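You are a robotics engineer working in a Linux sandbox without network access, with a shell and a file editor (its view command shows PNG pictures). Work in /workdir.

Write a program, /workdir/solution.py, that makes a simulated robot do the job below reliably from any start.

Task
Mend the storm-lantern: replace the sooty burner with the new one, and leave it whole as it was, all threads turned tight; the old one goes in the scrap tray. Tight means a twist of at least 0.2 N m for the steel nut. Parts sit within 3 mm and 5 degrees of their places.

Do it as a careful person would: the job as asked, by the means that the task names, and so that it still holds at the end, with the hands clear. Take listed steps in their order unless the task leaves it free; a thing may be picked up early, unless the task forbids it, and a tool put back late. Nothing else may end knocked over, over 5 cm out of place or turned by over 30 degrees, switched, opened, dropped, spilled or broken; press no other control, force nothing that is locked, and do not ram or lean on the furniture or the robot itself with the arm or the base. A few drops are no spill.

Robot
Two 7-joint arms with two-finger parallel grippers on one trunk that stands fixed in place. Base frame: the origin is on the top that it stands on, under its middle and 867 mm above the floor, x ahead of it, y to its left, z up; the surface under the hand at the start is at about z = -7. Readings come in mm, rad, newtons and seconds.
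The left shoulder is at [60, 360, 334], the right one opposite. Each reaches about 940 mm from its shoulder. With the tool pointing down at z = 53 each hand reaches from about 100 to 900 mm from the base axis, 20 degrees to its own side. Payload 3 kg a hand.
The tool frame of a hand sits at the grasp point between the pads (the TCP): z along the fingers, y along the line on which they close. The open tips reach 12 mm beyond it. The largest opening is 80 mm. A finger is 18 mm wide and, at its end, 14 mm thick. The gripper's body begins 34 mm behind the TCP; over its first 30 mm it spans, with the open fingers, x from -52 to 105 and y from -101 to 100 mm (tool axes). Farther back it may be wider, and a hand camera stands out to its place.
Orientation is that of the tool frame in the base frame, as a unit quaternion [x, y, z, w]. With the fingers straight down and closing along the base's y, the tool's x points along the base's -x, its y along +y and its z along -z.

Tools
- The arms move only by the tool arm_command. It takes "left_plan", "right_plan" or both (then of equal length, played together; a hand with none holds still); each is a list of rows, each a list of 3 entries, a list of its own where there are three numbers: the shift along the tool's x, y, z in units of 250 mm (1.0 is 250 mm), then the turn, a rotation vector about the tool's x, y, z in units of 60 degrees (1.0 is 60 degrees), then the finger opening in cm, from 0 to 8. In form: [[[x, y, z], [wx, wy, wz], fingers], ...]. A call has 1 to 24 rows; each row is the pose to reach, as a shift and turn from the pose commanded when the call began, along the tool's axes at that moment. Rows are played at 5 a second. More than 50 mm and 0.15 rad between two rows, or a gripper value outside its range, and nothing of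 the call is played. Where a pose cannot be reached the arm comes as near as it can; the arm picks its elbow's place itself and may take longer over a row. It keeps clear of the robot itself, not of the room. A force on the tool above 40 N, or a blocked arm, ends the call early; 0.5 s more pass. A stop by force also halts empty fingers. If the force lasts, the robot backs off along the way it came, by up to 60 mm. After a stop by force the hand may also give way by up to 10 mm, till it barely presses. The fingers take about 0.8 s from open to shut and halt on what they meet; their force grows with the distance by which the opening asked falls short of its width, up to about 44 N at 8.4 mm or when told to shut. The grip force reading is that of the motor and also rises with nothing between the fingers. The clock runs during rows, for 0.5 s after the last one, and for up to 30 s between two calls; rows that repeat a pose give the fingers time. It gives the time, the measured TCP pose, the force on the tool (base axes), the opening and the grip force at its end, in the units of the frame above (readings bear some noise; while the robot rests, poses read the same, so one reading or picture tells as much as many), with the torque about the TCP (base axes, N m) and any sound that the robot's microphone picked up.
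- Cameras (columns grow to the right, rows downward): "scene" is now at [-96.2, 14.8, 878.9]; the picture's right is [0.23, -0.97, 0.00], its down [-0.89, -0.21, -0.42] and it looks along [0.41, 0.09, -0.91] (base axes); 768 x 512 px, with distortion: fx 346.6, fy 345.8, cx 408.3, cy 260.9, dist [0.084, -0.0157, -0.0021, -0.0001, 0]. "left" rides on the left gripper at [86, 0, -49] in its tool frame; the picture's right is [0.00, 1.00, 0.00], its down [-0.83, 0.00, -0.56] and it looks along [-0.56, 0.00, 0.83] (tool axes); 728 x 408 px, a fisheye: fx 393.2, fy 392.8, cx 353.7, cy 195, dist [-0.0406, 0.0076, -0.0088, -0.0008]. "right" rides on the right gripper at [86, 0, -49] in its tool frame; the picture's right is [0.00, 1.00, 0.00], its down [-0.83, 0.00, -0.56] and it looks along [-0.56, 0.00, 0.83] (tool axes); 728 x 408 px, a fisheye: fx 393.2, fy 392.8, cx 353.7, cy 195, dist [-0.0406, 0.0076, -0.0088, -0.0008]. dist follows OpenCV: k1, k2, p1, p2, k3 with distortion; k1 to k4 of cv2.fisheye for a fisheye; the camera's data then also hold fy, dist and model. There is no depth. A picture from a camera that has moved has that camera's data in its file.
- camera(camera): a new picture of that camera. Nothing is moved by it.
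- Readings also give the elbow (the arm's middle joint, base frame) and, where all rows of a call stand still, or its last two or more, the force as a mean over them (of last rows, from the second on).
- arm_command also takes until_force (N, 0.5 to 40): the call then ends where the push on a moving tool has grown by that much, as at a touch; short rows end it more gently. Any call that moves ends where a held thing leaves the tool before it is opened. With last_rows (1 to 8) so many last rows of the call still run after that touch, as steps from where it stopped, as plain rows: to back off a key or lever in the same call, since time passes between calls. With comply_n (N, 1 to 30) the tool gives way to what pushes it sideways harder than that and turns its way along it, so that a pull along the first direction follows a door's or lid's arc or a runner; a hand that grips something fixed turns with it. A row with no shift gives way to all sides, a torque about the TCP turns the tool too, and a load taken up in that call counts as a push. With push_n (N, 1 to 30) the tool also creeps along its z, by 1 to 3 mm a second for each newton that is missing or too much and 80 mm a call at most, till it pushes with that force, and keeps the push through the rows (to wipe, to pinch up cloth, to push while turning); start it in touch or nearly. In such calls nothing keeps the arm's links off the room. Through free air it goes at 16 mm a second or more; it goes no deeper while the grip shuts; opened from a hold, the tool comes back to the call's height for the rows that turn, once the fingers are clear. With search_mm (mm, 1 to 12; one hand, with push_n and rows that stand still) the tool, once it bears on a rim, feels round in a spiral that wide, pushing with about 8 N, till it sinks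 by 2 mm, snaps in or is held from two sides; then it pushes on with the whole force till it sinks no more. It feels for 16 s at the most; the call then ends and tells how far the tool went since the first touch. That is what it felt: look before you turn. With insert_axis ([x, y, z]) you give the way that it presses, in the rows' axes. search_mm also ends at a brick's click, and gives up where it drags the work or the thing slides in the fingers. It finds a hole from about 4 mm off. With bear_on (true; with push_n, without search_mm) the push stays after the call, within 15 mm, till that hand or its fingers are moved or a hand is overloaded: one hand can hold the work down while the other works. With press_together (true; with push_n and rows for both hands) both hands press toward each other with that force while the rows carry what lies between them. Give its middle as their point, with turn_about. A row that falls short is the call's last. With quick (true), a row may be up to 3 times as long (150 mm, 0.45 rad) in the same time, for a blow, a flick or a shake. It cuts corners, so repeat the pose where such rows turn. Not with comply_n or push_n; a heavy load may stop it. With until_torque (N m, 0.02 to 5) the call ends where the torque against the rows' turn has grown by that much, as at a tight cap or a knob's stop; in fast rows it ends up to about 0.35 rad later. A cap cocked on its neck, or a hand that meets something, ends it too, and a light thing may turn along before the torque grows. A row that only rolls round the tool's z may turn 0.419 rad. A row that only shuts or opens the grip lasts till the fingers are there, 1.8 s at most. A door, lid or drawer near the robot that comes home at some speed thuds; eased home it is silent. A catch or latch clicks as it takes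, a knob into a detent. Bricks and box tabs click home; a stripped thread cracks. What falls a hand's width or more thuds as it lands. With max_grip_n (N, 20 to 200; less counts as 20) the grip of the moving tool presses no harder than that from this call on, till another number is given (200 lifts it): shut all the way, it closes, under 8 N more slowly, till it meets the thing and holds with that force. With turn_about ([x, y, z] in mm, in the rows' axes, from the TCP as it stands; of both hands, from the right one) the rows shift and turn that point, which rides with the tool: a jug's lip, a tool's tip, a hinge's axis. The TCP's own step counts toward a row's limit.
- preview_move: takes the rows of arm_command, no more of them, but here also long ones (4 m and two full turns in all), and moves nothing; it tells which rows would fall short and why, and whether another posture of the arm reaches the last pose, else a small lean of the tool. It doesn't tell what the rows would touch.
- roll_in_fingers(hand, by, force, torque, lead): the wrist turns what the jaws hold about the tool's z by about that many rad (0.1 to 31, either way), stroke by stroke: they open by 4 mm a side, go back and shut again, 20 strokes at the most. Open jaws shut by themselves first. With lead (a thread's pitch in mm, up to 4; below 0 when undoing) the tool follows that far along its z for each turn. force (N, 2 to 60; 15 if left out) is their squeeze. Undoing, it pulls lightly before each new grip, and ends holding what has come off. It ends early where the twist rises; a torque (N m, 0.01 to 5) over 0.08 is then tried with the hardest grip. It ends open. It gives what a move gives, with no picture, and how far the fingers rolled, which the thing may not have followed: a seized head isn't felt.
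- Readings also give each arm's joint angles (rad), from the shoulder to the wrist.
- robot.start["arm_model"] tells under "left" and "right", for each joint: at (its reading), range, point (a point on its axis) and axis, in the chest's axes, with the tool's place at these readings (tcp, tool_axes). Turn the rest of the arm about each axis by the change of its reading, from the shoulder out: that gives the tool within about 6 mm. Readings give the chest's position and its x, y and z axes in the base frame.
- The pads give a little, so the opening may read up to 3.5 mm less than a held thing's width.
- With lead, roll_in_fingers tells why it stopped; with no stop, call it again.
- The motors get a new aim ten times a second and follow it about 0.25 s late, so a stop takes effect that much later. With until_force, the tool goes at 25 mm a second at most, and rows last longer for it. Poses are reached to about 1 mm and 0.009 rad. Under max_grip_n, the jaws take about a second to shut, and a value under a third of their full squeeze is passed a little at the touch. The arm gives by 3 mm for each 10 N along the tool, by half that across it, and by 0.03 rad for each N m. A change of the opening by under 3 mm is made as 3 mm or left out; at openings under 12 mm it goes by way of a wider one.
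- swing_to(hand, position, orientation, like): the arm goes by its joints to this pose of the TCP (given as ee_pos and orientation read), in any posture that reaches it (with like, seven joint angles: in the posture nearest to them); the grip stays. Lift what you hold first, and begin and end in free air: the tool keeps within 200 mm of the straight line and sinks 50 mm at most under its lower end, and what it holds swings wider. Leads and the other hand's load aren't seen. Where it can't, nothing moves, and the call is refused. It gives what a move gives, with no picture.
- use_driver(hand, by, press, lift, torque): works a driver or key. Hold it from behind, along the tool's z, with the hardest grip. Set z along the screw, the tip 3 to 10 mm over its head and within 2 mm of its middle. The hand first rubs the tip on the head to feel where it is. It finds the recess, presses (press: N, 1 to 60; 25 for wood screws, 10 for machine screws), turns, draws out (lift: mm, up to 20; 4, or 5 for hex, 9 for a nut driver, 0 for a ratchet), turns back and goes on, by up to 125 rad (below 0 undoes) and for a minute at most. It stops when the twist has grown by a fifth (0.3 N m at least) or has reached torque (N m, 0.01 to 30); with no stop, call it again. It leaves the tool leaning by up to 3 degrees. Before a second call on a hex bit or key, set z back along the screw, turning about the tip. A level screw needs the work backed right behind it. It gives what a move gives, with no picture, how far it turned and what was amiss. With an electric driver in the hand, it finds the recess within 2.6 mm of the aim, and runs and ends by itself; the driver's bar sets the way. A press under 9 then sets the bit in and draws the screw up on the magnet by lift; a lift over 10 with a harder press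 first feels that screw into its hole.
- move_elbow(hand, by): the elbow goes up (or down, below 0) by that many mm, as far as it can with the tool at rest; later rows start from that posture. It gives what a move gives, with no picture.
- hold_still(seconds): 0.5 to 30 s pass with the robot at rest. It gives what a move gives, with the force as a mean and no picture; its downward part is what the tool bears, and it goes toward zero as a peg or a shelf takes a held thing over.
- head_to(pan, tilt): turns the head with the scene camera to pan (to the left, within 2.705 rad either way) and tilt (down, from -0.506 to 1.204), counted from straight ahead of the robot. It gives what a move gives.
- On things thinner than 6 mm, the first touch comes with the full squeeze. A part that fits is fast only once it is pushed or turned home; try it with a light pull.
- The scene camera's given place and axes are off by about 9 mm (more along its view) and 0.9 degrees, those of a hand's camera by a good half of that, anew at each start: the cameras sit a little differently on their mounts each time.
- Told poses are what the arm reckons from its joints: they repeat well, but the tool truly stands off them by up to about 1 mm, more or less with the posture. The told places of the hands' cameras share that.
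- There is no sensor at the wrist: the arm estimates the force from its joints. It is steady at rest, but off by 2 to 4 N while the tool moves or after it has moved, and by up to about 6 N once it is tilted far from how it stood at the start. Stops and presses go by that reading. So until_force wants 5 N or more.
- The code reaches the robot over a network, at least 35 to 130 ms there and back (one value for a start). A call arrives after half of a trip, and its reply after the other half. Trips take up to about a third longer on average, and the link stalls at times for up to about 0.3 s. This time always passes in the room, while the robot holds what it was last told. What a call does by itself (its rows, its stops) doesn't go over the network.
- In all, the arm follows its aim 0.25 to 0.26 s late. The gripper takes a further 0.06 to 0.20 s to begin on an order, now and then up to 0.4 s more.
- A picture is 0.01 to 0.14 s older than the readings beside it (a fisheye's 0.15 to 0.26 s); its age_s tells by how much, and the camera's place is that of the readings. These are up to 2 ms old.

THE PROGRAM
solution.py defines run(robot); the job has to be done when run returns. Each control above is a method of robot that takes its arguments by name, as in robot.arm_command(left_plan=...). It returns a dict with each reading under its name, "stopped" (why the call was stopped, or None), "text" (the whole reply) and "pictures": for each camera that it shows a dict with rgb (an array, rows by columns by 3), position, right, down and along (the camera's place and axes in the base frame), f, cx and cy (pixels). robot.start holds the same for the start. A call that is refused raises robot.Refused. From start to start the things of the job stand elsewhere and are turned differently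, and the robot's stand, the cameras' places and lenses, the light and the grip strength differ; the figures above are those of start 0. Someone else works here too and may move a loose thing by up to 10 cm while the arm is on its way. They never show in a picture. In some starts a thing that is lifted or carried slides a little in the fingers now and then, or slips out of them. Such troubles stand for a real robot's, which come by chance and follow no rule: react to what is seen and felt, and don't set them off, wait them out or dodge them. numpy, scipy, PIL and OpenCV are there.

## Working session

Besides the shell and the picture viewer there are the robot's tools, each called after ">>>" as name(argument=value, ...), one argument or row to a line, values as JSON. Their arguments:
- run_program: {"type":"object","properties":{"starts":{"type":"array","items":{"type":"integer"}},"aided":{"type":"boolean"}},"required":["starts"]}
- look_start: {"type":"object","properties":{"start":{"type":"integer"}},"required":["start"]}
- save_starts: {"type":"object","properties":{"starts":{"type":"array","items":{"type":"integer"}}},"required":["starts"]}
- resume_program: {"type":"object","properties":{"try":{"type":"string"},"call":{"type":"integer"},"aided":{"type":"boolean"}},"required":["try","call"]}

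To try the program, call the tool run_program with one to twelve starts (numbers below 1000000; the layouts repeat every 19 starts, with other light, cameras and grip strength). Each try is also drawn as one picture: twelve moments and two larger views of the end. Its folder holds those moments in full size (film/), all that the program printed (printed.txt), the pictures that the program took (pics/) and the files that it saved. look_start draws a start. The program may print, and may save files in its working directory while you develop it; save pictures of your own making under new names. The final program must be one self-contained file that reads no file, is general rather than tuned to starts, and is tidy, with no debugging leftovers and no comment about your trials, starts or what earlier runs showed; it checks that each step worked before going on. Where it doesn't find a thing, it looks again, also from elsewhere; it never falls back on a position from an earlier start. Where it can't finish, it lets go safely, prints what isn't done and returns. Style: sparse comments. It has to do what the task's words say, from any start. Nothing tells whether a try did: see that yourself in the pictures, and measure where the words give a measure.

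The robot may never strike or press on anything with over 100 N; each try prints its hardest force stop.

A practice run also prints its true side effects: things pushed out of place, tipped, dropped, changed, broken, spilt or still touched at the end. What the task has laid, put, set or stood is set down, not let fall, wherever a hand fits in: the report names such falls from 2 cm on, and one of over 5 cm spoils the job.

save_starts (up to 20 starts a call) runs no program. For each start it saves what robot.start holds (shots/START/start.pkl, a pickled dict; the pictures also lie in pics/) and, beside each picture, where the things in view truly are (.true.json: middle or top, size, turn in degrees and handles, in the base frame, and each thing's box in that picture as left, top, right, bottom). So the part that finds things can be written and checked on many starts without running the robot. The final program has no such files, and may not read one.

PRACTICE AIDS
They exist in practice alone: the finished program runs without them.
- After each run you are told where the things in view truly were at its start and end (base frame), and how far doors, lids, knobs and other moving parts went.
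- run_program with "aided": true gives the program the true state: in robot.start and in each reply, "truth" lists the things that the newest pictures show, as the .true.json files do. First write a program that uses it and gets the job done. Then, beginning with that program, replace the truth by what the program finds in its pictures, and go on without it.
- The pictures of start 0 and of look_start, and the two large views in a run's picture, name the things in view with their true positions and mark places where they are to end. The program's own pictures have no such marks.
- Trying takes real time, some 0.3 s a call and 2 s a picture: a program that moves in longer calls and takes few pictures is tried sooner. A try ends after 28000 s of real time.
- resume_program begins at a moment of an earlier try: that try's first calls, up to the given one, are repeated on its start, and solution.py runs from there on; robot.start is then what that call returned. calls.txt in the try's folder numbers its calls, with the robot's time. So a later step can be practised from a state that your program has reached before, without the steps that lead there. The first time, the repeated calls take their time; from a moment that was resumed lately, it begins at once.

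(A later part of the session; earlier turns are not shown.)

```bash
cd /workdir && cat src/a_geom.py
```

```text
"""Mend the storm-lantern: open it, swap the sooty burner for the new one, close it tight.

Lengths are in mm, angles in degrees, poses are 4 x 4 matrices.
"""
from contextlib import suppress
from functools import partial
from itertools import groupby, product
from operator import itemgetter

import cv2
import numpy as np
from numpy.linalg import inv, norm
from scipy.ndimage import binary_erosion, gaussian_filter1d, maximum_filter1d
from scipy.spatial import ConvexHull
from scipy.spatial.distance import cdist
from scipy.spatial.transform import Rotation

UP = np.array([0., 0., 1.])
FIRST = itemgetter(0)
STEEP = -.55  # the fingers point down by at least this much


class Setback(Exception):
    """A step went wrong in a way that another try may put right."""


class Failure(Exception):
    """The job cannot be finished."""


# ---------------------------------------------------------------- geometry

def frame(place=(0, 0, 0), turn=(0, 0, 0)):
    pose = np.eye(4)
    pose[:3, :3] = cv2.Rodrigues(np.radians(np.array(turn, float)))[0]
    pose[:3, 3] = place
    return pose


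def carry(pose, points):
    return np.asarray(points, float) @ pose[:3, :3].T + pose[:3, 3]


def raised(pose, height):
    return frame(UP * height) @ pose


def backed(pose, distance):
    return pose @ frame(-UP * distance)


def turned(pose, angle):
    """The pose turned about the vertical through its own origin."""
    return frame(pose[:3, 3], UP * angle) @ frame(-pose[:3, 3]) @ pose


def hand_pose(place, yaw=0, pitch=0):
    """Fingers down; a positive pitch lifts the camera's side of the hand."""
    return frame(place, UP * yaw) @ frame(turn=(0, 180 + pitch, 0))


def unit(v):
    return v / (norm(v, axis=-1, keepdims=True) + 1e-12)


def bearing(v):
    return np.degrees(np.arctan2(v[1], v[0]))


def wrap(angle, span=360):
    return (angle + span / 2) % span - span / 2


def swing(a, b):
    """The shortest turn that takes direction a to direction b."""
    axis = np.cross(a, b)
    return unit(axis) * bearing((a @ b, norm(axis)))


def rotvec(pose):
    return Rotation.from_matrix(pose[:3, :3]).as_rotvec(degrees=True)


def apart(a, b):
    """Distance and angle between two poses."""
    return norm(a[:3, 3] - b[:3, 3]), norm(rotvec(inv(a) @ b))


# ---------------------------------------------------------------- shapes

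class Solid:
    """A convex piece; its paint names the kind of edge that it shows in a picture."""

    def __init__(self, paint, points, corners=None):
        self.paint, self.points = paint, np.array(points, float)
        corners = self.points if corners is None else corners
        self.middle = self.points.mean(0)
        self.size = norm(self.points - self.middle, axis=1).max()
        opaque = paint not in ('glass', 'bore') and np.ptp(corners, axis=0).min() > 0.01
        self.faces = np.unique(ConvexHull(corners).equations.round(4), axis=0) if opaque else None
        rng = np.random.default_rng(0)
        a, b = rng.choice(corners, (2, int(3 * self.size)))
        self.cloud = np.r_[corners, a + (b - a) * rng.random((len(a), 1))]

    def cut(self, points, eye):
        """Which of the points it hides from the eye, and which it stands behind."""
        hit, front = np.zeros((2, len(points)), bool)
        if self.faces is None:
            return hit, front
        rays = unit(eye - points)
        off = self.middle - points
        near = (off ** 2).sum(1) - (off * rays).sum(1) ** 2 < self.size ** 2
        if near.any():
            slope = rays[near] @ self.faces[:, :3].T
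            t = -(points[near] @ self.faces[:, :3].T + self.faces[:, 3]) / (slope + 1e-12)
            leave = np.where(slope > 0, t, 1e9).min(1)
            hit[near] = np.where(slope < 0, t, -1e9).max(1) < leave - 0.05
            front[near] = leave > 0.4
        return hit & front, hit & ~front


def lathe(paint, *profile, x=0.):
    a = np.radians(np.arange(0, 360, 5))
    rings = np.array([np.c_[x + r * np.cos(a), r * np.sin(a), z + 0 * a] for r, z in profile])
    return Solid(paint, rings.reshape(-1, 3), rings[:, ::3].reshape(-1, 3))


def box(paint, xs, ys, zs):
    return Solid(paint, [(x, y, z) for x in xs for y in ys for z in zs])


def prism(paint, xs, *section):
    return Solid(paint, [(x, y, z) for x in xs for y, z in section])


def burner(paint, wick):
    return [lathe(paint, (16.5, 10), (16.5, 26.65)), lathe(paint, (8.3, 0), (8.3, 10)),
            lathe(paint, (16.9, 26.65), (14.8, 30), (10.9, 35.5), (5.6, 39)), lathe(wick, (4, 39), (4, 46))]


POSTS = (55, -55)
THREAD = 6  # turns of 1 mm that a nut makes on its post
TANK = [lathe('red', (68.8, 0), (70.9, 8), (71.8, 18), (71.3, 28), (63.5, 39.2)), lathe(None, (32, 39.2), (32, 49)),
        lathe('brass', (34.3, 57.8)), lathe('hollow', (31, 57.8)), lathe('dark', (10.5, 49.05)),
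        *[lathe('post', (3, 39.2), (3, 184.5), (2, 185.5), x=x) for x in POSTS],
        *[lathe('steel', (7.5, 154.3), (7.5, 159.3), x=x) for x in POSTS]]
HOOD = [box('red', (-69, 69), (-26.7, 26.7), (8.1, 14)), lathe('red', (32.8, 0), (32.8, 14)),
        lathe('red', (17, 14), (17, 34)), lathe('red', (22.1, 35.9), (16, 38.9), (8, 43)),
        *[lathe('hole', (4.15, 14.05), x=x) for x in POSTS]]
NUT = [lathe('steel', (13.5, 4), (13.5, 15)), lathe('steel', (8, 0), (8, 4)),
       *[lathe('face', (13.5, z)) for z in (3.98, 15.02)],
       *[lathe('dark', (3.1, z)) for z in (-.05, 15.05)] * 3]  # the bore counts thrice: it tells the two sides apart
CHIMNEY = [lathe('glass', (27.9, 0), (27.9, 110)), lathe('bore', (25.1, 0), (25.1, 110)), lathe('rim', (27.9, 110))]
TRAY = [box('blue', (-48, 48), (-38, 38), (1, 4)),
        *[box('blue', (46.5 * s, 49.2 * s), (-39.2, 39.2), (0, 21.5)) for s in (1, -1)],
        *[box('blue', (-49.2, 49.2), (36.5 * s, 39.2 * s), (0, 21.5)) for s in (1, -1)]]
STAND = [lathe('brown', (26, 0), (26, 14)), lathe('dark', (9.5, 14.05))]
BOARD = box(None, (-88, 88), (-310, 310), (-9, 0)).points
FINGER = [box('white', (8.75,), (9.41, 14.49), (-5, 10.08)), box('dark', (-8.75, 8.75), (0.07, 9.41), (-5, 9.93)),
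          prism('white', (9.5,), (14.77, -5), (28.08, -25), (18.18, -25), (9.41, -5)),
          box(None, (-8, 8), (9, 13), (-5, 10)), prism(None, (-9, 9), (0, -6), (14, -6), (0, -25), (26, -25))]


class Body:
    """Solids at a pose in the frame of what carries them; without a base, in the room."""

    def __init__(self, solids, pose, base=None, height=0.):
        self.solids, self.pose, self.base, self.height = solids, pose, base, height

    @property
    def world(self):
        return world_of(self.base) @ self.pose

    @property
    def centre(self):
        return carry(self.world, UP * self.height)

    def attach(self, base):
        self.pose, self.base = inv(world_of(base)) @ self.world, base

    def nudge(self, step):
        pivot = carry(self.pose, UP * self.height)
        self.pose = frame(pivot + step[:3], step[3:]) @ frame(-pivot) @ self.pose


def world_of(base):
    return np.eye(4) if base is None else base.world


class Thing(Body):
    """A thing of the job; a round one can rest at any of the given tilts."""

    def __init__(self, name, solids, height=0., tilts=None):
        super().__init__(solids, None, None, height)
        self.name, self.round, self.tilts, self.lost = name, bool(tilts), tilts or (0,), True
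        self.paint, self.cloud = solids[0].paint, np.concatenate([solid.cloud for solid in solids])
        self.radius, self.top = norm(self.cloud[:, :2], axis=1).max(), self.cloud[:, 2].max()
        self.dropped, self.fumbles = False, 0

    @property
    def points(self):
        return carry(self.world, self.cloud)

    @property
    def bulk(self):
        return carry(self.world, self.solids[0].middle)

    @property
    def tilt(self):
        return np.degrees(np.arccos(self.world[2, 2].clip(-1, 1)))

    def resting(self, tilt, yaw):
        """Its pose on a level top, with its bulk over the origin."""
        pose = frame(turn=UP * yaw) @ frame(turn=(0, tilt, 0))
        pose[:3, 3] = -np.r_[carry(pose, self.solids[0].middle)[:2], carry(pose, self.cloud)[:, 2].min()]
        return pose

    def rests(self):
        return [self.resting(tilt, yaw) for tilt in self.tilts
                for yaw in (range(0, 180, 15) if not self.round else range(0, 360, 30) if tilt % 180 else (0,))]

    def upend(self):
        self.pose = self.pose @ frame(2 * self.solids[0].middle, (180, 0, 0))

    def topple(self):
        """Let it fall into the nearest of its resting tilts."""
        floor, lean = self.points[:, 2].min(), swing(UP, self.pose[:3, 2])
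        self.nudge(np.r_[0, 0, 0, unit(lean) * min(self.tilts, key=lambda tilt: abs(tilt - norm(lean))) - lean])
        self.pose = raised(self.pose, floor - self.points[:, 2].min())

    def spread(self, shift, rise):
        """How far a fit may move it while it rests."""
        lying = 25 < self.tilt < 155
        return shift, shift, rise, .01 + 2 * lying, .01 + 2 * lying, 2 * shift if lying or not self.round else .01


class Part(Thing):
    """A part of the lantern. It is gripped at `height` from straight above, else at `waist`;
    it comes to rest at `seat` on its `home` and is free of it `depth` higher."""
    leans = (0,)  # how far off a resting tilt it may be let go

    def __init__(self, name, solids, home, seat, depth, height, waist, width, gap, squeeze=30, tilts=None):
        super().__init__(name, solids, height, tilts)
        self.home, self.seat, self.depth, self.waist = home, frame(seat), depth, waist
        self.width, self.gap, self.squeeze = width, gap, squeeze

    @property
    def goal(self):
        return self.home.world @ self.seat

    @property
    def seated(self):
        off = (self.world - self.goal)[:3, 3]
        return norm(off[:2]) < 4 and -9 < off[2] < 4.5 and self.tilt < 6

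    def holds(self, pose, step):
        """The ways of holding it at that pose, each with the poses that the hand may have."""
        floor = carry(pose, self.cloud)[:, 2].min()
        if not self.round:
            sides = [(0,), (180,)]
        elif abs(pose[2, 2]) > .95:
            sides = [range(0, 360, step)]
        else:
            sides = [bearing(pose[2]) + np.add.outer((0, 180), range(-(24 // step) * step, 25, 2 * step)).ravel()]
        for (side, spins), bend in product(enumerate(sides), range(-180, 180, 10)):
            hands = [pose @ hand_pose(UP * (self.waist if bend else self.height), spin, bend) for spin in spins]
            yield bend, side, [raised(hand, max(floor + 2 - carry(hand, CORNERS[:8])[:, 2].min(), 0))
                               for hand in hands if hand[2, 2] < STEEP]

    def set_downs(self, grasp):
        """The tilts at which it can be left from that grasp, the most upright first, with the hand's pose by it."""
        grasp = frame(turn=UP * (90 - bearing(grasp[:, 1])) * self.round) @ grasp
        for tilt in dict.fromkeys(s * tilt for tilt in ((90,) if self.lost else self.tilts) for s in (1, -1)):
            for lean in self.leans:
                hand = self.resting(tilt + lean, 0) @ grasp
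                if hand[2, 2] < STEEP and carry(hand, CORNERS)[:, 2].min() > 1.2:
                    yield tilt, inv(self.resting(tilt, 0)) @ hand
                    break

    def least_tilt(self, grasp):
        return next((abs(tilt) for tilt, _ in self.set_downs(grasp)), np.inf)


class Nut(Part):
    """A nut; its seat is the start of the thread, and `turns` tells how far down that it is."""
    leans = 0, 10, -10, 17, -17

    def __init__(self, home, x):
        super().__init__('nut', NUT, home, (x, 0, 165.5 + THREAD), 14, 15.5, 15.5, 26, 36, tilts=(0, 90, 180))
        self.turns = THREAD

    @property
    def sunk(self):
        return np.clip((self.seat - self.pose)[2, 3], 0, THREAD)

    def wind(self, turns):
        self.turns += turns
        self.pose = raised(self.seat, -np.clip(self.turns, 0, THREAD))
```

```bash
cd /workdir && cat src/b_vision.py
```

```text
# ---------------------------------------------------------------- vision

# Weights of the relative step in red, green and blue from outside to inside, and of any step.
CUES = {'red': (1, -1, 0, 0), 'brass': (0, 1, -1, .15), 'blue': (-1, 0, 1, 0), 'rim': (-3, 0, 4, 0),
        'white': (.2, .3, .5, 0), 'hollow': (0, -1, 0, 0), 'soot': (-2, 2, -1, 0),
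        **dict.fromkeys(('dark', 'brown'), (-.33, -.33, -.33, 0)),
        **dict.fromkeys(('steel', 'face', 'post', 'hole'), (0, 0, 0, 1))}
# Mean and spread of log red/green, log green/blue and log brightness, counted from the table's wood.
TINTS = {'red': ((.62, -.27, -.6), (.25, .2, 1)), 'brass': ((.08, .42, -.3), (.12, .22, 1)),
         'blue': ((-.46, -.53, -.5), (.2, .2, 1)), 'steel': ((-.2, -.32, 0), (.09, .12, .6)),
         'glass': ((-.14, -.18, 0), (.06, .1, .4)), 'soot': ((-.13, -.23, -1.15), (.15, .2, .5)),
         'brown': ((.085, -.085, -.7), (.05, .08, .3))}
HUE = (1, -.3, .09)  # this mix of the three cancels the wood's grain
CELL = 4
GRID = np.stack(np.meshgrid(np.arange(60., 600, CELL), np.arange(-720., 720, CELL), indexing='ij'), -1)
ON_ROBOT = (GRID[..., 0] < 162) & (np.abs(np.abs(GRID[..., 1]) - 360) < 105)
COARSE, FINE = (12, 9, 7, 5, 4, 3, 2, 1.5, 1.2, 1.2), (4, 3, 2, 1.5, 1.2, 1.2)


class View:
    """A picture from a hand's camera."""

    def __init__(self, picture, tool, camera, opening):
        self.lens, self.tool, self.camera = picture, tool, camera
        self.rgb = cv2.GaussianBlur(picture['rgb'].astype(np.float32), (0, 0), 0.6)
        self.hand = [Body(FINGER, tool @ np.diag([1, s, 1, 1]) @ frame((0, opening / 2, 0))) for s in (1, -1)]

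    @property
    def pose(self):
        return self.tool @ self.camera.pose

    def project(self, points):
        p, lens = carry(inv(self.pose), points), self.lens
        r = np.hypot(p[..., 0], p[..., 1]) + 1e-9
        t = np.minimum(np.arctan2(r, p[..., 2]), 1.3)
        scale = t * np.polyval([*lens['dist'][3::-1], 1], t * t) / r
        return p[..., :2] * scale[..., None] * (lens['f'], lens['fy']) + (lens['cx'], lens['cy'])

    def sees(self, uv):
        return ((uv > 3) & (uv < np.array(self.rgb.shape[1::-1]) - 4)).all(-1)

    def tones(self, hidden=()):
        """Colours in the terms of TINTS; NaN where the hand or a hidden body is."""
        log = np.log(cv2.GaussianBlur(self.rgb, (0, 0), 1) + 8)
        tones = np.dstack([log[..., 0] - log[..., 1], log[..., 1] - log[..., 2], log.mean(2)])
        woody = (np.abs(tones[..., :2] - (.24, .36)) < (.15, .22)).all(2)
        if woody.any():
            tones -= np.median(tones[woody], axis=0)
        mask = np.zeros(tones.shape[:2], np.uint8)
        for body in [*self.hand, *hidden]:
            for solid in body.solids:
                uv = self.project(carry(body.world, solid.points))
                if self.sees(uv).any():
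                    cv2.fillConvexPoly(mask, cv2.convexHull(uv.astype(np.int32)), 1)
        tones[morph(mask, cv2.MORPH_DILATE, 7)] = np.nan
        return tones

    def flatten(self, image, z):
        """The image laid on GRID at that height; NaN outside the picture."""
        uv = self.project(np.dstack([GRID, np.full(GRID.shape[:2], z)]))
        return np.where(self.sees(uv), sample(image, uv), np.nan)


def disc(radius):
    return cv2.getStructuringElement(cv2.MORPH_ELLIPSE, (2 * radius + 1,) * 2)


def morph(mask, how, radius):
    return cv2.morphologyEx(mask.astype(np.uint8), how, disc(radius)) > 0


def cells(points):
    """The columns and rows of GRID that lie under the points."""
    return (points[..., 1::-1] - GRID[0, 0, ::-1]) / CELL


def footprints(things):
    mask = np.zeros(GRID.shape[:2], np.uint8)
    for thing in things:
        cv2.fillConvexPoly(mask, cv2.convexHull(cells(thing.points).round().astype(np.int32)), 1)
    return mask > 0


def sample(image, uv):
    return cv2.remap(np.asarray(image, np.float32), uv.astype(np.float32), None, cv2.INTER_LINEAR,
                     borderMode=cv2.BORDER_REPLICATE)


def outline(view, body, scene):
    """Visible points on the body's silhouettes, with their pixels, outward normals and paints."""
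    world, eye = body.world, view.pose[:3, 3]
    own_eye = carry(inv(world), eye)
    pieces = [(np.zeros((0, 3)), np.zeros((0, 3)), np.zeros(0, str))]
    for solid in body.solids:
        ahead, rays = unit(solid.middle - own_eye), solid.points - own_eye
        edge_on = solid.faces is None and solid.paint in ('face', 'dark') and abs(ahead[2]) < .2
        if solid.paint is None or edge_on or (rays @ ahead).min() < 5:
            continue
        across = unit(np.cross(ahead, (.3, .5, .8)))
        flat = np.c_[rays @ across, rays @ np.cross(ahead, across)] / (rays @ ahead)[:, None] * view.lens['f']
        rim = cv2.convexHull(flat.astype(np.float32), returnPoints=False).ravel()
        rim = np.r_[rim, rim[0]]
        arc = np.r_[0, np.cumsum(norm(np.diff(flat[rim], axis=0), axis=1))]
        count = int(np.clip(arc[-1] / 4, 10, 120))
        at = np.interp((np.arange(count) + .5) / count * arc[-1], arc, np.arange(len(arc)))
        a, b = solid.points[rim[at.astype(int)]], solid.points[rim[at.astype(int) + 1]]
        pieces.append((a + (b - a) * (at % 1)[:, None], unit(b - a), np.full(count, solid.paint)))
    own, along, paint = (np.concatenate(x) for x in zip(*pieces))
    points = carry(world, own)
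    uv = view.project(points)
    shown = view.sees(uv) & ((paint != 'bore') | (np.abs(along[:, 2]) > .9))
    for other in [*scene, *view.hand] if shown.any() else ():
        back = inv(other.world)
        theirs, their_eye = carry(back, points), carry(back, eye)
        for solid in other.solids:
            hidden, backed = solid.cut(theirs, their_eye)
            shown &= ~hidden & ~(backed & (paint == str(solid.paint)))
    tangent = unit(view.project(carry(world, own + 0.1 * along)) - uv)
    normal = tangent[:, ::-1] * (1, -1) * np.linalg.det(world)
    return points[shown], uv[shown], normal[shown], paint[shown]


def nearest_edges(view, uv, normal, paint, slack):
    """For each outline pixel: how far along its normal a fitting edge lies, and a weight from 0 to 1."""
    if not len(uv):
        return np.zeros((2, 0))
    steps = np.arange(-2.5 * slack - 4, 2.5 * slack + 4.01, 0.5)
    line = uv[:, None] + normal[:, None] * steps[:, None]
    tangent = normal[:, None, ::-1] * (-1, 1)
    profile = sum(sample(view.rgb, line + k * tangent) for k in (-1.2, 0, 1.2)) / 3
    behind = gaussian_filter1d(profile, 10, axis=1) + 12
    change = -6 * gaussian_filter1d(profile, 1.2, axis=1, order=1) / behind
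    cue = np.array([CUES.get(p, (0, 0, 0, 0)) for p in paint])
    edge = (change * cue[:, None, :3]).sum(2) + cue[:, 3:] * np.sqrt((change ** 2).mean(2))
    if 'soot' in paint:  # in front of the blue tray
        edge = np.maximum(edge, change @ (1, 0, -1.5))
    if 'glass' in paint:  # glass only draws the colour behind it a little toward grey
        edge += 3 * (change * unit((82, 82, 77) / behind - 1)).sum(2) * ~cue.any(1)[:, None]
        edge /= 1 + (maximum_filter1d(norm(change * behind, axis=2), 9) / 65) ** 6
    edge = np.maximum(edge, 0)
    before, here, after, steps = edge[:, :-2], edge[:, 1:-1], edge[:, 2:], steps[1:-1]
    weight = ((here >= before) & (here > after)) * here ** 2 / (here ** 2 + .15 ** 2) * np.exp(-.5 * (steps / slack) ** 2)
    offset = steps + .25 * np.clip((after - before) / np.maximum(2 * here - before - after, 1e-9), -1, 1)
    best = np.arange(len(uv)), weight.argmax(1)
    return offset[best], weight[best]


def fit(views, free, scene, slacks=FINE):
    """Move the free bodies, each within its spread (3 shifts, 3 turns), till outlines and edges agree."""
    spread = np.concatenate(list(free.values())).astype(float)
    moved = np.zeros(len(spread))
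    for slack in slacks:
        stiffness, pull = np.diag(spread ** -2), -moved / spread ** 2
        for view in views:
            for body in [*scene, *view.hand]:
                movers = [(6 * k, b) for k, b in enumerate(free) if b in (body, body.base, view.camera)]
                if not movers:
                    continue
                points, uv, normal, paint = outline(view, body, scene)
                offset, weight = nearest_edges(view, uv, normal, paint, slack)
                slope = ((view.project(points[:, None] + .1 * np.eye(3)) - uv[:, None]) * normal[:, None]).sum(2) / .1
                jacobian = np.zeros((len(points), len(spread)))
                for k, mover in movers:
                    if mover is view.camera:
                        axes, pivot = -view.tool[:3, :3], view.pose[:3, 3]
                    else:
                        axes, pivot = world_of(mover.base)[:3, :3], mover.centre
                    jacobian[:, k:k + 6] = np.c_[slope @ axes, np.radians(np.cross(points - pivot, slope) @ axes)]
                weighted = jacobian.T * weight / max(slack, 3) ** 2
                stiffness += weighted @ jacobian
                pull += weighted @ offset
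        step = np.linalg.solve(stiffness, pull)
        moved += step
        for body, own_step in zip(free, step.reshape(-1, 6)):
            body.nudge(own_step)


def seat_camera(views):
    """Shift a camera on its mount to where the outlines of the fingers fit its pictures best."""
    view, shifts = views[0], np.array(list(product(np.arange(-21, 22, 1.5), repeat=3)))
    points, _, normal, paint = map(np.concatenate, zip(*(outline(view, finger, []) for finger in view.hand)))
    uv, score = view.project(points - (shifts @ view.tool[:3, :3].T)[:, None]), -(norm(shifts, axis=1) / 80) ** 2
    for view in views:
        blue = cv2.GaussianBlur(np.log(view.rgb[..., 2] + 12), (0, 0), 2)
        step = sample(blue, uv - 4 * normal) - sample(blue, uv + 4 * normal)
        score += np.tanh(3 * step * np.where(paint == 'white', 1, -1)).mean(1) / len(views)
    view.camera.nudge(np.r_[shifts[score.argmax()], 0, 0, 0])


def match(views, thing, scene, slack=1.5):
    """The share of the outline of a thing, and of what it carries, that the pictures confirm."""
    bodies = [thing] + [body for body in scene if body.base is thing]
    weights = np.concatenate([nearest_edges(view, *outline(view, body, scene)[1:], slack)[1]
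                              for view in views for body in bodies])
    return weights.sum() / (len(weights) + 5)


def in_sight(views, thing, scene):
    """How many points of the thing's outline nothing hides."""
    return sum(len(outline(view, thing, scene)[0]) for view in views)


def track(views, thing, spread, scene):
    """Fit one thing, anew from poses close by while its outline is in doubt; give its match."""
    rng, start, best = np.random.default_rng(0), thing.pose, (-1, None)
    for k in range(14 if thing.paint == 'glass' else 6):
        thing.pose = start if k < 2 else best[1]
        thing.nudge((k > 1) * .6 * np.minimum(spread, 4) * rng.normal(size=6))
        fit(views, {thing: spread}, scene, COARSE if k == 1 else FINE)
        score = match(views, thing, scene)
        if score > best[0] + .02:
            best = score, thing.pose
        if k and best[0] > .45 and thing.paint != 'glass':
            break
    score, thing.pose = best
    return score


def top_view(views, images, z):
    layers = np.array([view.flatten(image, z) for view, image in zip(views, images)])
    return np.nansum(layers, axis=0) / (np.isfinite(layers).sum(0) + .2)


def contrast(layer, points, rim=3):
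    """At each cell: the layer's mean in the footprint of the points, less its mean on a rim round it."""
    corners = np.round(points[:, 1::-1] / CELL).astype(np.int32)
    half = int(np.abs(corners).max()) + rim
    inside = cv2.fillConvexPoly(np.zeros((2 * half + 1,) * 2), cv2.convexHull(corners + half), 1)
    outside = cv2.dilate(inside, disc(rim)) - inside
    return cv2.filter2D(layer, -1, inside / inside.sum() - outside / outside.sum(), borderType=cv2.BORDER_CONSTANT)


def likeness(tones, paint):
    if paint == 'glass':
        return np.clip(tones @ (-5, -5, -1.5), -1, 1.5) * (np.abs(tones) < (.3, .4, .8)).all(2)
    mean, spread = TINTS[paint]
    return np.exp(-.5 * (((tones - mean) / spread) ** 2).sum(2))


def masked(points, eye, bodies):
    """Which of the points the bodies hide from the eye."""
    return np.any([solid.cut(carry(inv(body.world), points), carry(inv(body.world), eye))[0]
                   for body in bodies for solid in body.solids], axis=0)


def hue_match(view, tones, thing, others):
    """How well the better half of the thing's bulk shows its colour."""
    points = carry(thing.world, .7 * thing.solids[0].cloud + .3 * thing.solids[0].middle)
    uv = view.project(points)
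    like = np.nan_to_num(likeness(sample(tones, uv[None]), thing.paint)[0])
    like *= view.sees(uv) & ~masked(points, view.pose[:3, 3], others)
    return np.sort(like)[len(like) // 2:].mean()


def sightings(views, tones, thing, scene, bench):
    """Places where the thing's colour stands out, best first, each as the poses it may have there."""
    images, poses = [likeness(image, thing.paint) for image in tones], thing.rests()
    shape = np.concatenate([carry(frame() if body is thing else body.pose, solid.points) for body in scene
                            for solid in body.solids if thing in (body, body.base) and solid.paint == thing.paint])
    scores, layers = np.zeros((len(poses), *GRID.shape[:2])), {}
    ground = bench.level(GRID, scene[1:] if isinstance(thing, Part) else ())
    for score, pose in zip(scores, poses):
        points = carry(pose, shape)
        storeys = [points[chosen] for chosen in (points[:, 2] < 100, points[:, 2] >= 100) if chosen.any()]
        for storey in storeys:
            z = round(storey[:, 2].mean(), -1)
            if z not in layers:
                layers[z] = top_view(views, images, ground + z)
            score += contrast(layers[z], storey) / len(storeys)
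    scores *= bench.likely ** 2
    least = max(0.1, 0.4 * scores.max())
    for _ in range(5):
        i, j = np.unravel_index(scores.argmax(), scores.shape)[1:]
        here = scores[:, i, j]
        if here.max() < least:
            return
        place = frame((*GRID[i, j], ground[i, j]))
        yield [place @ pose for pose, score in zip(poses, here) if score > (.5 if thing.round else .9) * here.max()]
        scores[:, norm(GRID - GRID[i, j], axis=2) < 1.5 * thing.radius + 15] = 0


def askew(views, thing, scene):
    """Try a part in poses in which it leans on something; these score less than level ones."""
    poses, centred = [thing.pose], frame(-thing.solids[0].middle)
    if thing.round and thing.paint != 'glass':
        poses += [frame(thing.bulk, UP * yaw) @ frame(turn=(0, tilt, 0)) @ centred
                  for tilt in (30, 70, 110, 150) for yaw in range(0, 360, 45)]
    for thing.pose in poses:
        fit(views, {thing: (5, 5, 2, 20, 20, 20)}, scene, COARSE)
        yield match(views, thing, scene) - .12


def find(views, thing, others, bench, dismissed=()):
    """Set the thing where the pictures show it best, and tell how well they do."""
    scene, last, loose = [thing, *others], thing.pose, isinstance(thing, Part)
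    taken = [*dismissed, *(other.bulk for other in others if loose and other.round)]
    tones = [view.tones() for view in views]

    def rate(pose):
        thing.pose = pose
        return match(views, thing, scene, 4)

    def refine(pose):
        thing.pose = pose
        fit(views, {thing: thing.spread(15, 4)}, scene, COARSE)
        score = match(views, thing, scene)
        if score > .2:
            score = track(views, thing, thing.spread(4, 1), scene)
        return weigh(score)

    def weigh(score):
        vacant = all(norm(thing.bulk - place) > 22 for place in taken)
        far = last is not None and norm((last - thing.pose)[:2, 3]) > 200
        likely = sample(bench.likely, cells(thing.bulk)[None, None]).item()
        if loose and thing.paint != 'glass':
            score *= min(max(hue_match(*pair, thing, others) for pair in zip(views, tones)) / .7, 1)
        return vacant * score * min(likely, .7 if far else 1) * (1.1 if loose and thing.seated else 1), thing.pose

    seeds = [] if last is None else [last, thing.goal] if loose else [last]
    for poses in sightings(views, tones, thing, scene, bench):
        seeds += sorted(poses, key=rate)[-3:] + poses[:thing.round]
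    score, thing.pose = max([(0, last), *map(refine, seeds)], key=FIRST)
    if loose and .2 < score < .6 and len(views) < 3:
        place = frame((*thing.bulk[:2], thing.points[:, 2].min()))
        score, thing.pose = max((score, thing.pose), *(refine(place @ pose) for pose in thing.rests()), key=FIRST)
        score, thing.pose = max((score, thing.pose), *map(weigh, askew(views, thing, scene)), key=FIRST)
    if last is not None and not thing.round and last[:3, 0] @ thing.pose[:3, 0] < 0:
        thing.pose = thing.pose @ frame(turn=UP * 180)
    return score


class Bench:
    """The table: where the work board lies, what is bare wood, and where other things may stand."""

    def __init__(self):
        self.board, self.top, self.table, self.clutter = frame(), 0., 0., np.zeros((0, 3))
        self.bare, self.likely = ~ON_ROBOT, 1. * ~ON_ROBOT

    def chart(self, views, scene, lantern):
        self.top = lantern.world[2, 3]
        self.table = self.top + BOARD[0, 2]
        tones = [view.tones(scene) for view in views]
        odd = [morph(morph((np.abs(t @ HUE) > .06) | (np.abs(t[..., 1]) > .2) | (t[..., 2] < -.9), cv2.MORPH_OPEN, 1),
                     cv2.MORPH_CLOSE, 8) + 0 * t[..., 0] for t in tones]
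        self.fit_board(views, [np.where(o[..., None] == 0, t, np.nan) for t, o in zip(tones, odd)], scene)

        def wood_behind(z):
            return np.any([view.flatten(image, z) < .5 for view, image in zip(views, odd)], axis=0)

        redness = top_view(views, [np.clip(t @ (1, -.4, 0), -.06, .06) for t in tones], self.table)
        other_wood = cv2.medianBlur(redness.astype(np.float32), 5) > .031
        known = morph(ON_ROBOT | footprints(scene), cv2.MORPH_DILATE, 5)
        taken = morph((other_wood | ~wood_behind(self.table)) & ~known, cv2.MORPH_OPEN, 2)
        taken[-3:] = taken[:, :4] = taken[:, -4:] = True
        self.bare = ~taken & ~ON_ROBOT
        beyond, heights = self.overhang(GRID), self.table + np.arange(10, 400, 30)
        self.likely = np.where(self.bare & (beyond < 150), 1, .7) * (~ON_ROBOT & (beyond < 180 + 120 * self.bare))
        layers = [taken, taken, taken & (beyond > 0)]
        for z in heights[3:]:
            above = morph(layers[-1], cv2.MORPH_DILATE, 3) & morph(taken, cv2.MORPH_DILATE, 6)
            layers.append(above & ~wood_behind(z))
        solid = np.array(layers)[:, ::4, ::4]
        solid[heights < 220] |= ((np.abs(beyond - 170) < 12) & (GRID[..., 0] > 300))[::4, ::4]  # glass shows no colour
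        k, i, j = np.nonzero(solid & ~binary_erosion(solid, border_value=1))
        self.clutter = np.c_[GRID[4 * i, 4 * j], heights[k]]

    def fit_board(self, views, tones, scene):
        """The board is yellower than the table and has a thin shadow round it."""
        yellow = top_view(views, [-np.clip(t @ HUE, -.035, .025) for t in tones], self.top)
        light = top_view(views, [t[..., 2] - cv2.GaussianBlur(t[..., 2], (25, 25), 8) for t in tones], self.top)
        turns, scores = [frame(turn=UP * yaw) for yaw in range(-40, 41)], []
        for turn in turns:
            score = contrast(yellow, carry(turn, BOARD), 8) + .3 * contrast(light, carry(turn, BOARD), 1)
            for thing in (thing for thing in scene if not isinstance(thing, Part)):
                score[(np.abs((thing.centre[:2] - GRID) @ turn[:2, :2]) > BOARD[-1, :2] - 30).any(2)] *= .6
            scores.append(score)
        k, i, j = np.unravel_index(np.argmax(scores), np.shape(scores))
        self.board = frame((*GRID[i, j], self.top)) @ turns[k]

    def overhang(self, xy):
        return (np.abs((xy - self.board[:2, 3]) @ self.board[:2, :2]) - BOARD[-1, :2]).max(-1)

    def level(self, xy, things=()):
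        """The height of the wood, or of one of the things where a part can come to lie on it."""
        z = np.where(self.overhang(xy) < 0, self.top, self.table)
        for pose, deck in ((thing.world, solid) for thing in things if not thing.round for solid in thing.solids[:2]):
            off = (xy - carry(pose, deck.middle)[:2]) @ pose[:2, :2] / np.ptp(deck.points, axis=0)[:2]
            z = np.where(norm(off, 4, axis=-1) < .5, np.maximum(z, carry(pose, deck.points)[:, 2].max()), z)
        return z

    def room(self, things):
        """For each cell, the distance to anything but bare wood."""
        return CELL * cv2.distanceTransform((self.bare & ~footprints(things)).astype(np.uint8), cv2.DIST_L2, 5)
```

```bash
cd /workdir && cat src/c_arm.py
```

```text
# ---------------------------------------------------------------- arms

# The hand as blocks in the tool's frame: middle, half size, corner radius. The first is a finger.
HAND = np.array([(0, 7.25, -12, 9.5, 7.25, 22.5, 0), (0, 0, -44, 23, 101, 10, 8), (0, 0, -82, 32, 103, 28, 15),
                 (-38, 0, -64, 14, 17, 19, 0), (86, 0, -54, 20, 16, 24, 0), (50, 0, -70, 30, 9, 15, 0),
                 (0, 0, -123, 45, 45, 13, 45), (0, 0, -215, 90, 90, 80, 90)])
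CORNERS = np.concatenate([block[:3] + block[3:6] * list(product((-1, 1), repeat=3)) for block in HAND])
# Points of the hand that keep away from the other arm, and the cost of a pose that barely does.
SPINE, CRAMPED = ((0, 0, -90), (0, 0, 0), (0, 0, -220), (0, 70, -70), (0, -70, -70), (105, 0, -54)), 40
# The wrist and forearm as rows of balls: distance up the forearm, sideways spread, radius.
LINKS = (0, 85, 66), (90, 70, 62), (180, 40, 65)
# The robot's two pedestals and its mast.
TRUNK = np.concatenate([lathe(None, *((r, z) for z in range(0, 450, 25))).points[::4] + (x, y, 0)
                        for x, y, r in ((60, 360, 68), (60, -360, 68), (0, 0, 40))])


def hand_gaps(pose, opening, points, blocks=HAND):
    """The distance from each block of the hand to the nearest of the points."""
    local = carry(inv(pose), points)
    local = np.r_[local[(np.abs(local[:, :2]) < 170).all(1) & (local[:, 2] < 150)], [(0, 0, 500)]]
    local = np.repeat(local[None], len(blocks), 0)
    local[0, :, 1] = np.abs(local[0, :, 1]) - opening / 2 - .665 * np.clip(-5 - local[0, :, 2], 0, 20)
    out = np.abs(local - blocks[:, None, :3]) - blocks[:, None, 3:6]
    side = norm(np.maximum(out[..., :2] + blocks[:, None, 6:], 0), axis=2) - blocks[:, 6:]
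    return np.hypot(np.maximum(side, 0), np.maximum(out[..., 2], 0)).min(1)


def laden(points):
    """The hand's blocks and one more round the points of its load."""
    return np.r_[HAND, [(*(points.max(0) + points.min(0)) / 2, *np.ptp(points, axis=0) / 2, 0)]]


class Arm:
    def __init__(self, robot, side):
        self.robot, self.side, self.sign = robot, side, 1 if side == 'left' else -1
        self.shoulder = np.array([60., 360 * self.sign, 334])
        self.rest, self.parked = hand_pose((380, 770 * self.sign, 450), 40 * self.sign), False
        self.read(robot.start)
        self.aim, self.gap, self.load, self.grasp = self.world, 80, None, None
        self.target, self.refused = self.rest, []
        picture = robot.start['pictures'][side]
        told = frame(picture['position'], rotvec(np.array([picture[k] for k in ('right', 'down', 'along')]).T))
        self.camera = Body([], inv(self.world) @ told, self)

    def read(self, reply):
        turn = Rotation.from_quat(reply[self.side + '_orientation']).as_rotvec(degrees=True)
        self.world = frame(reply[self.side + '_ee_pos'], turn)
        self.opening, self.joints = reply[self.side + '_grip_width'], reply[self.side + '_joint angles']
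        self.twist, self.elbow = reply[self.side + '_ft_torque'][2], reply[self.side + '_elbow'] - self.shoulder

    def posture(self, pose):
        """With the elbow up: the wrist's centre from the shoulder, the forearm's way, the way on to the hand."""
        axis = pose[:3, 2]
        wrist = pose[:3, 3] - 207 * axis - self.shoulder
        offset = outward = unit(wrist * (1, 1, 0))
        for _ in range(3):
            centre = wrist - 88 * offset
            span = norm(centre)
            dip = np.arccos(min((span ** 2 + 47624) / (785.6 * span), 1)) + .21 - np.arcsin(centre[2] / span)
            forearm = unit(centre * (1, 1, 0)) * np.cos(dip) - UP * np.sin(dip)
            offset = unit(forearm + outward - axis * (axis @ (forearm + outward)))
        return centre, forearm, offset

    def strain(self, pose):
        """How awkward the pose is; infinite where it is out of reach."""
        centre, forearm, offset = self.posture(pose)
        span, roll = norm(centre), wrap(bearing(-offset @ pose[:3, :2]) + 45 * self.sign)
        across = unit(np.array([-centre[1], centre[0], 0]))
        kinked = pose[:3, 2] @ np.cross(across, forearm) < .4 * abs(pose[:3, 2] @ across) - .15
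        fold = 209 - np.hypot(norm(centre[:2]), max(centre[2], 0))
        if kinked or fold > 0 or span > 712 or abs(roll) > 148:
            return np.inf
        room = norm(carry(pose, SPINE)[:, :2] - self.shoulder[:2] * (1, -1), axis=1)
        cramp = 0 if room[0] > max(215 - pose[2, 3] / 6, 180) else CRAMPED if room.min() > 146 else np.inf
        return ((span - 450) / 240) ** 4 + 10 * np.exp(fold / 20) + (roll / 150) ** 4 + 6 * norm(pose[:2, 2]) + cramp

    def link_gap(self, pose, points):
        centre, forearm, offset = self.posture(pose)
        sides = np.outer((-1, 0, 1), np.cross(pose[:3, 2], offset))
        return min(cdist(self.shoulder + centre - up * forearm + spread * sides, points).min(initial=1e3) - radius
                   for up, spread, radius in LINKS)

    def polar(self, pose):
        lean, out = swing(-UP, pose[:3, 2]), pose[:3, 3] - self.shoulder
        yaw, middle = bearing(-(frame(turn=-lean) @ pose)[:3, 0]), bearing(out) - 45 * self.sign
        return np.array([norm(out[:2]), bearing(out), pose[2, 3], *lean[:2], middle + wrap(yaw - middle)])

    def path(self, start, *goals, step=45, turn=8):
        """Poses that lead round the arm's own base and keep the wrist within its range."""
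        poses = []
        for a, b in zip((start,) + goals, goals):
            first, last, farthest = self.polar(a), self.polar(b), max(a[0, 3], b[0, 3], 400)
            count, excess = 1, 1
            while excess >= 1:
                count = int(np.ceil(count * excess))
                leg = [a]
                for radius, azimuth, z, *lean, yaw in np.linspace(first, last, count + 1)[1:]:
                    x, y, _ = carry(frame(self.shoulder, UP * azimuth), (radius, 0, 0))
                    leg.append(frame((min(x, farthest), y, z), (*lean, 0)) @ hand_pose((0, 0, 0), yaw))
                excess = (np.array([apart(p, q) for p, q in zip(leg, leg[1:])]) / (step, turn)).max() - 1e-6
            poses += leg[1:]
        return poses

    def plan(self, poses):
        moves = [inv(self.aim) @ pose for pose in poses]
        return {self.side + '_plan': [[(m[:3, 3] / 250).tolist(), (rotvec(m) / 60).tolist(), self.gap / 10] for m in moves]}

    def can_reach(self, *goals):
        try:
            reply = self.robot.preview_move(**self.plan(self.path(self.aim, *goals, step=180, turn=45)))
        except self.robot.Refused:
            return False
        return 'fall short' not in reply['text']

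    def refuse(self, trouble):
        self.refused.append(self.target)
        raise Setback(trouble)

    def play(self, poses, **options):
        """Run through the poses; tell whether an expected touch ended it."""
        for k in range(0, len(poses), 24):
            rows = poses[k:k + 24]
            reply = self.robot.arm_command(**self.plan(rows), **options)
            self.read(reply)
            trouble = reply['stopped'] or ('a pose was out of reach' if 'out of reach' in reply['text'] else '')
            touched = 'as much as was asked' in trouble
            if touched:
                way = unit(rows[-1][:3, 3] - self.aim[:3, 3])
                self.aim = frame(way * (way @ (self.world - rows[-1])[:3, 3])) @ rows[-1]
            else:
                self.aim = self.world if trouble else rows[-1]
            if 'left the tool' in trouble:
                self.read(self.robot.hold_still(seconds=1))
            if self.load and self.opening < self.load.width - 5:
                raise Setback(f'the {self.load.name} left the fingers')
            if touched:
                return True
            if trouble:
                self.refuse(trouble)
        return False

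    def move(self, *goals, step=45, turn=8, **options):
        return self.play(self.path(self.aim, *goals, step=step, turn=turn) + [goals[-1]], **options)

    def repose(self, pose, like):
        """Go to a pose close by, in the posture nearest to these joint angles."""
        with suppress(self.robot.Refused):
            reply = self.robot.swing_to(hand=self.side, position=pose[:3, 3].tolist(), like=[float(q) for q in like],
                                        orientation=Rotation.from_matrix(pose[:3, :3]).as_quat().tolist())
            self.read(reply)
            self.aim = self.world if reply['stopped'] else pose

    def straighten(self, leeway):
        """Bring the elbow back over the line from the shoulder to the wrist; tell whether it is near that."""
        out = unit(self.posture(self.aim)[0] * (1, 1, 0))
        if abs(self.joints[2]) > leeway:
            if self.strain(raised(self.aim, 30)) < np.inf:
                self.move(raised(self.aim, 30))
            for stages in range(int(abs(self.joints[2]) / .9) + 1, 0, -1):
                like = np.array(self.joints)
                like[[0, 2]] += ((-self.sign * np.radians(bearing(out)), 0) - like[[0, 2]]) / stages
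                self.repose(self.aim, like)
        return abs(self.joints[2]) < .9 or abs(np.cross(out, self.elbow)[2]) < 130

    def draw_back(self):
        """Go straight back and up, away from the tall things at the far side of the table."""
        shift = np.array([min(380 - self.aim[0, 3], 0), 0, max(450 - self.aim[2, 3], 0)])
        self.play([frame(shift * k / 12) @ self.aim for k in range(1, 13)])

    def tuck(self):
        """Turn the shoulder out of the other arm's way."""
        self.repose(self.rest, (.6, -.5, -1.25, 1.9, -.45, 1.45, .2))
        self.parked = True

    def creep(self, goal, step=5):
        """A slow move on which nothing should be met."""
        start = self.aim
        if self.move(goal, step=step, until_force=12):
            self.move(start, step=10)
            self.refuse('the hand met something')

    def settle(self, goal):
        """Come down to a pose in steps, taking out the error that the joints' friction leaves."""
        for height in (6, 3, 0):
            self.move(raised(goal, height))
            error = (self.world - self.aim)[:3, 3]
            self.aim = frame(error) @ self.aim
            if norm(error[:2]) < .3:
                break

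    def revolve(self, angle, rise=0., turn=23.8):
        """Turn about the vertical through the grasp point."""
        count = int(abs(angle) / (turn if self.aim[2, 2] < -.9999 else min(turn, 8))) + 1
        poses = [raised(turned(self.aim, angle * k / count), rise * k / count) for k in range(1, count + 1)]
        self.play(poses + poses[-1:])

    def fingers(self, gap, **options):
        self.gap = gap
        self.play([self.aim] * 2, **options)

    def grip(self, part, squeeze=None):
        gap = self.gap
        self.fingers(part.width - 14, max_grip_n=squeeze or part.squeeze)
        if not -3.5 < self.opening - part.width < (16 if part.lost else 3.5):
            self.fingers(gap)
            raise Setback(f'the fingers did not close on the {part.name}')

    def hold(self, part):
        part.attach(self)
        if part.round:
            part.pose = part.pose @ frame(turn=UP * (bearing(part.pose[1]) - 90))
        part.pose[1, 3] = 0
        self.load, self.grasp, part.dropped = part, part.pose, False

    def let_go(self, home):
        part, self.load = self.load, None
        part.attach(home)
        part.topple()
        self.fingers(float(np.clip(self.opening + 8, part.gap, 80)))

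    def recover(self):
        """After a setback: give up a load that is gone, and let go of what isn't a load."""
        if self.load and self.opening < self.load.width - 5:
            self.load.lost = self.load.dropped = True
            self.let_go(None)
        if self.load is None and self.gap < self.opening - 3:
            self.fingers(min(self.opening + 10, 80))
            self.move(backed(self.aim, 36), step=15)

    def snap(self):
        return View(self.robot.camera(camera=self.side)['pictures'][self.side], self.world, self.camera, self.opening)
```

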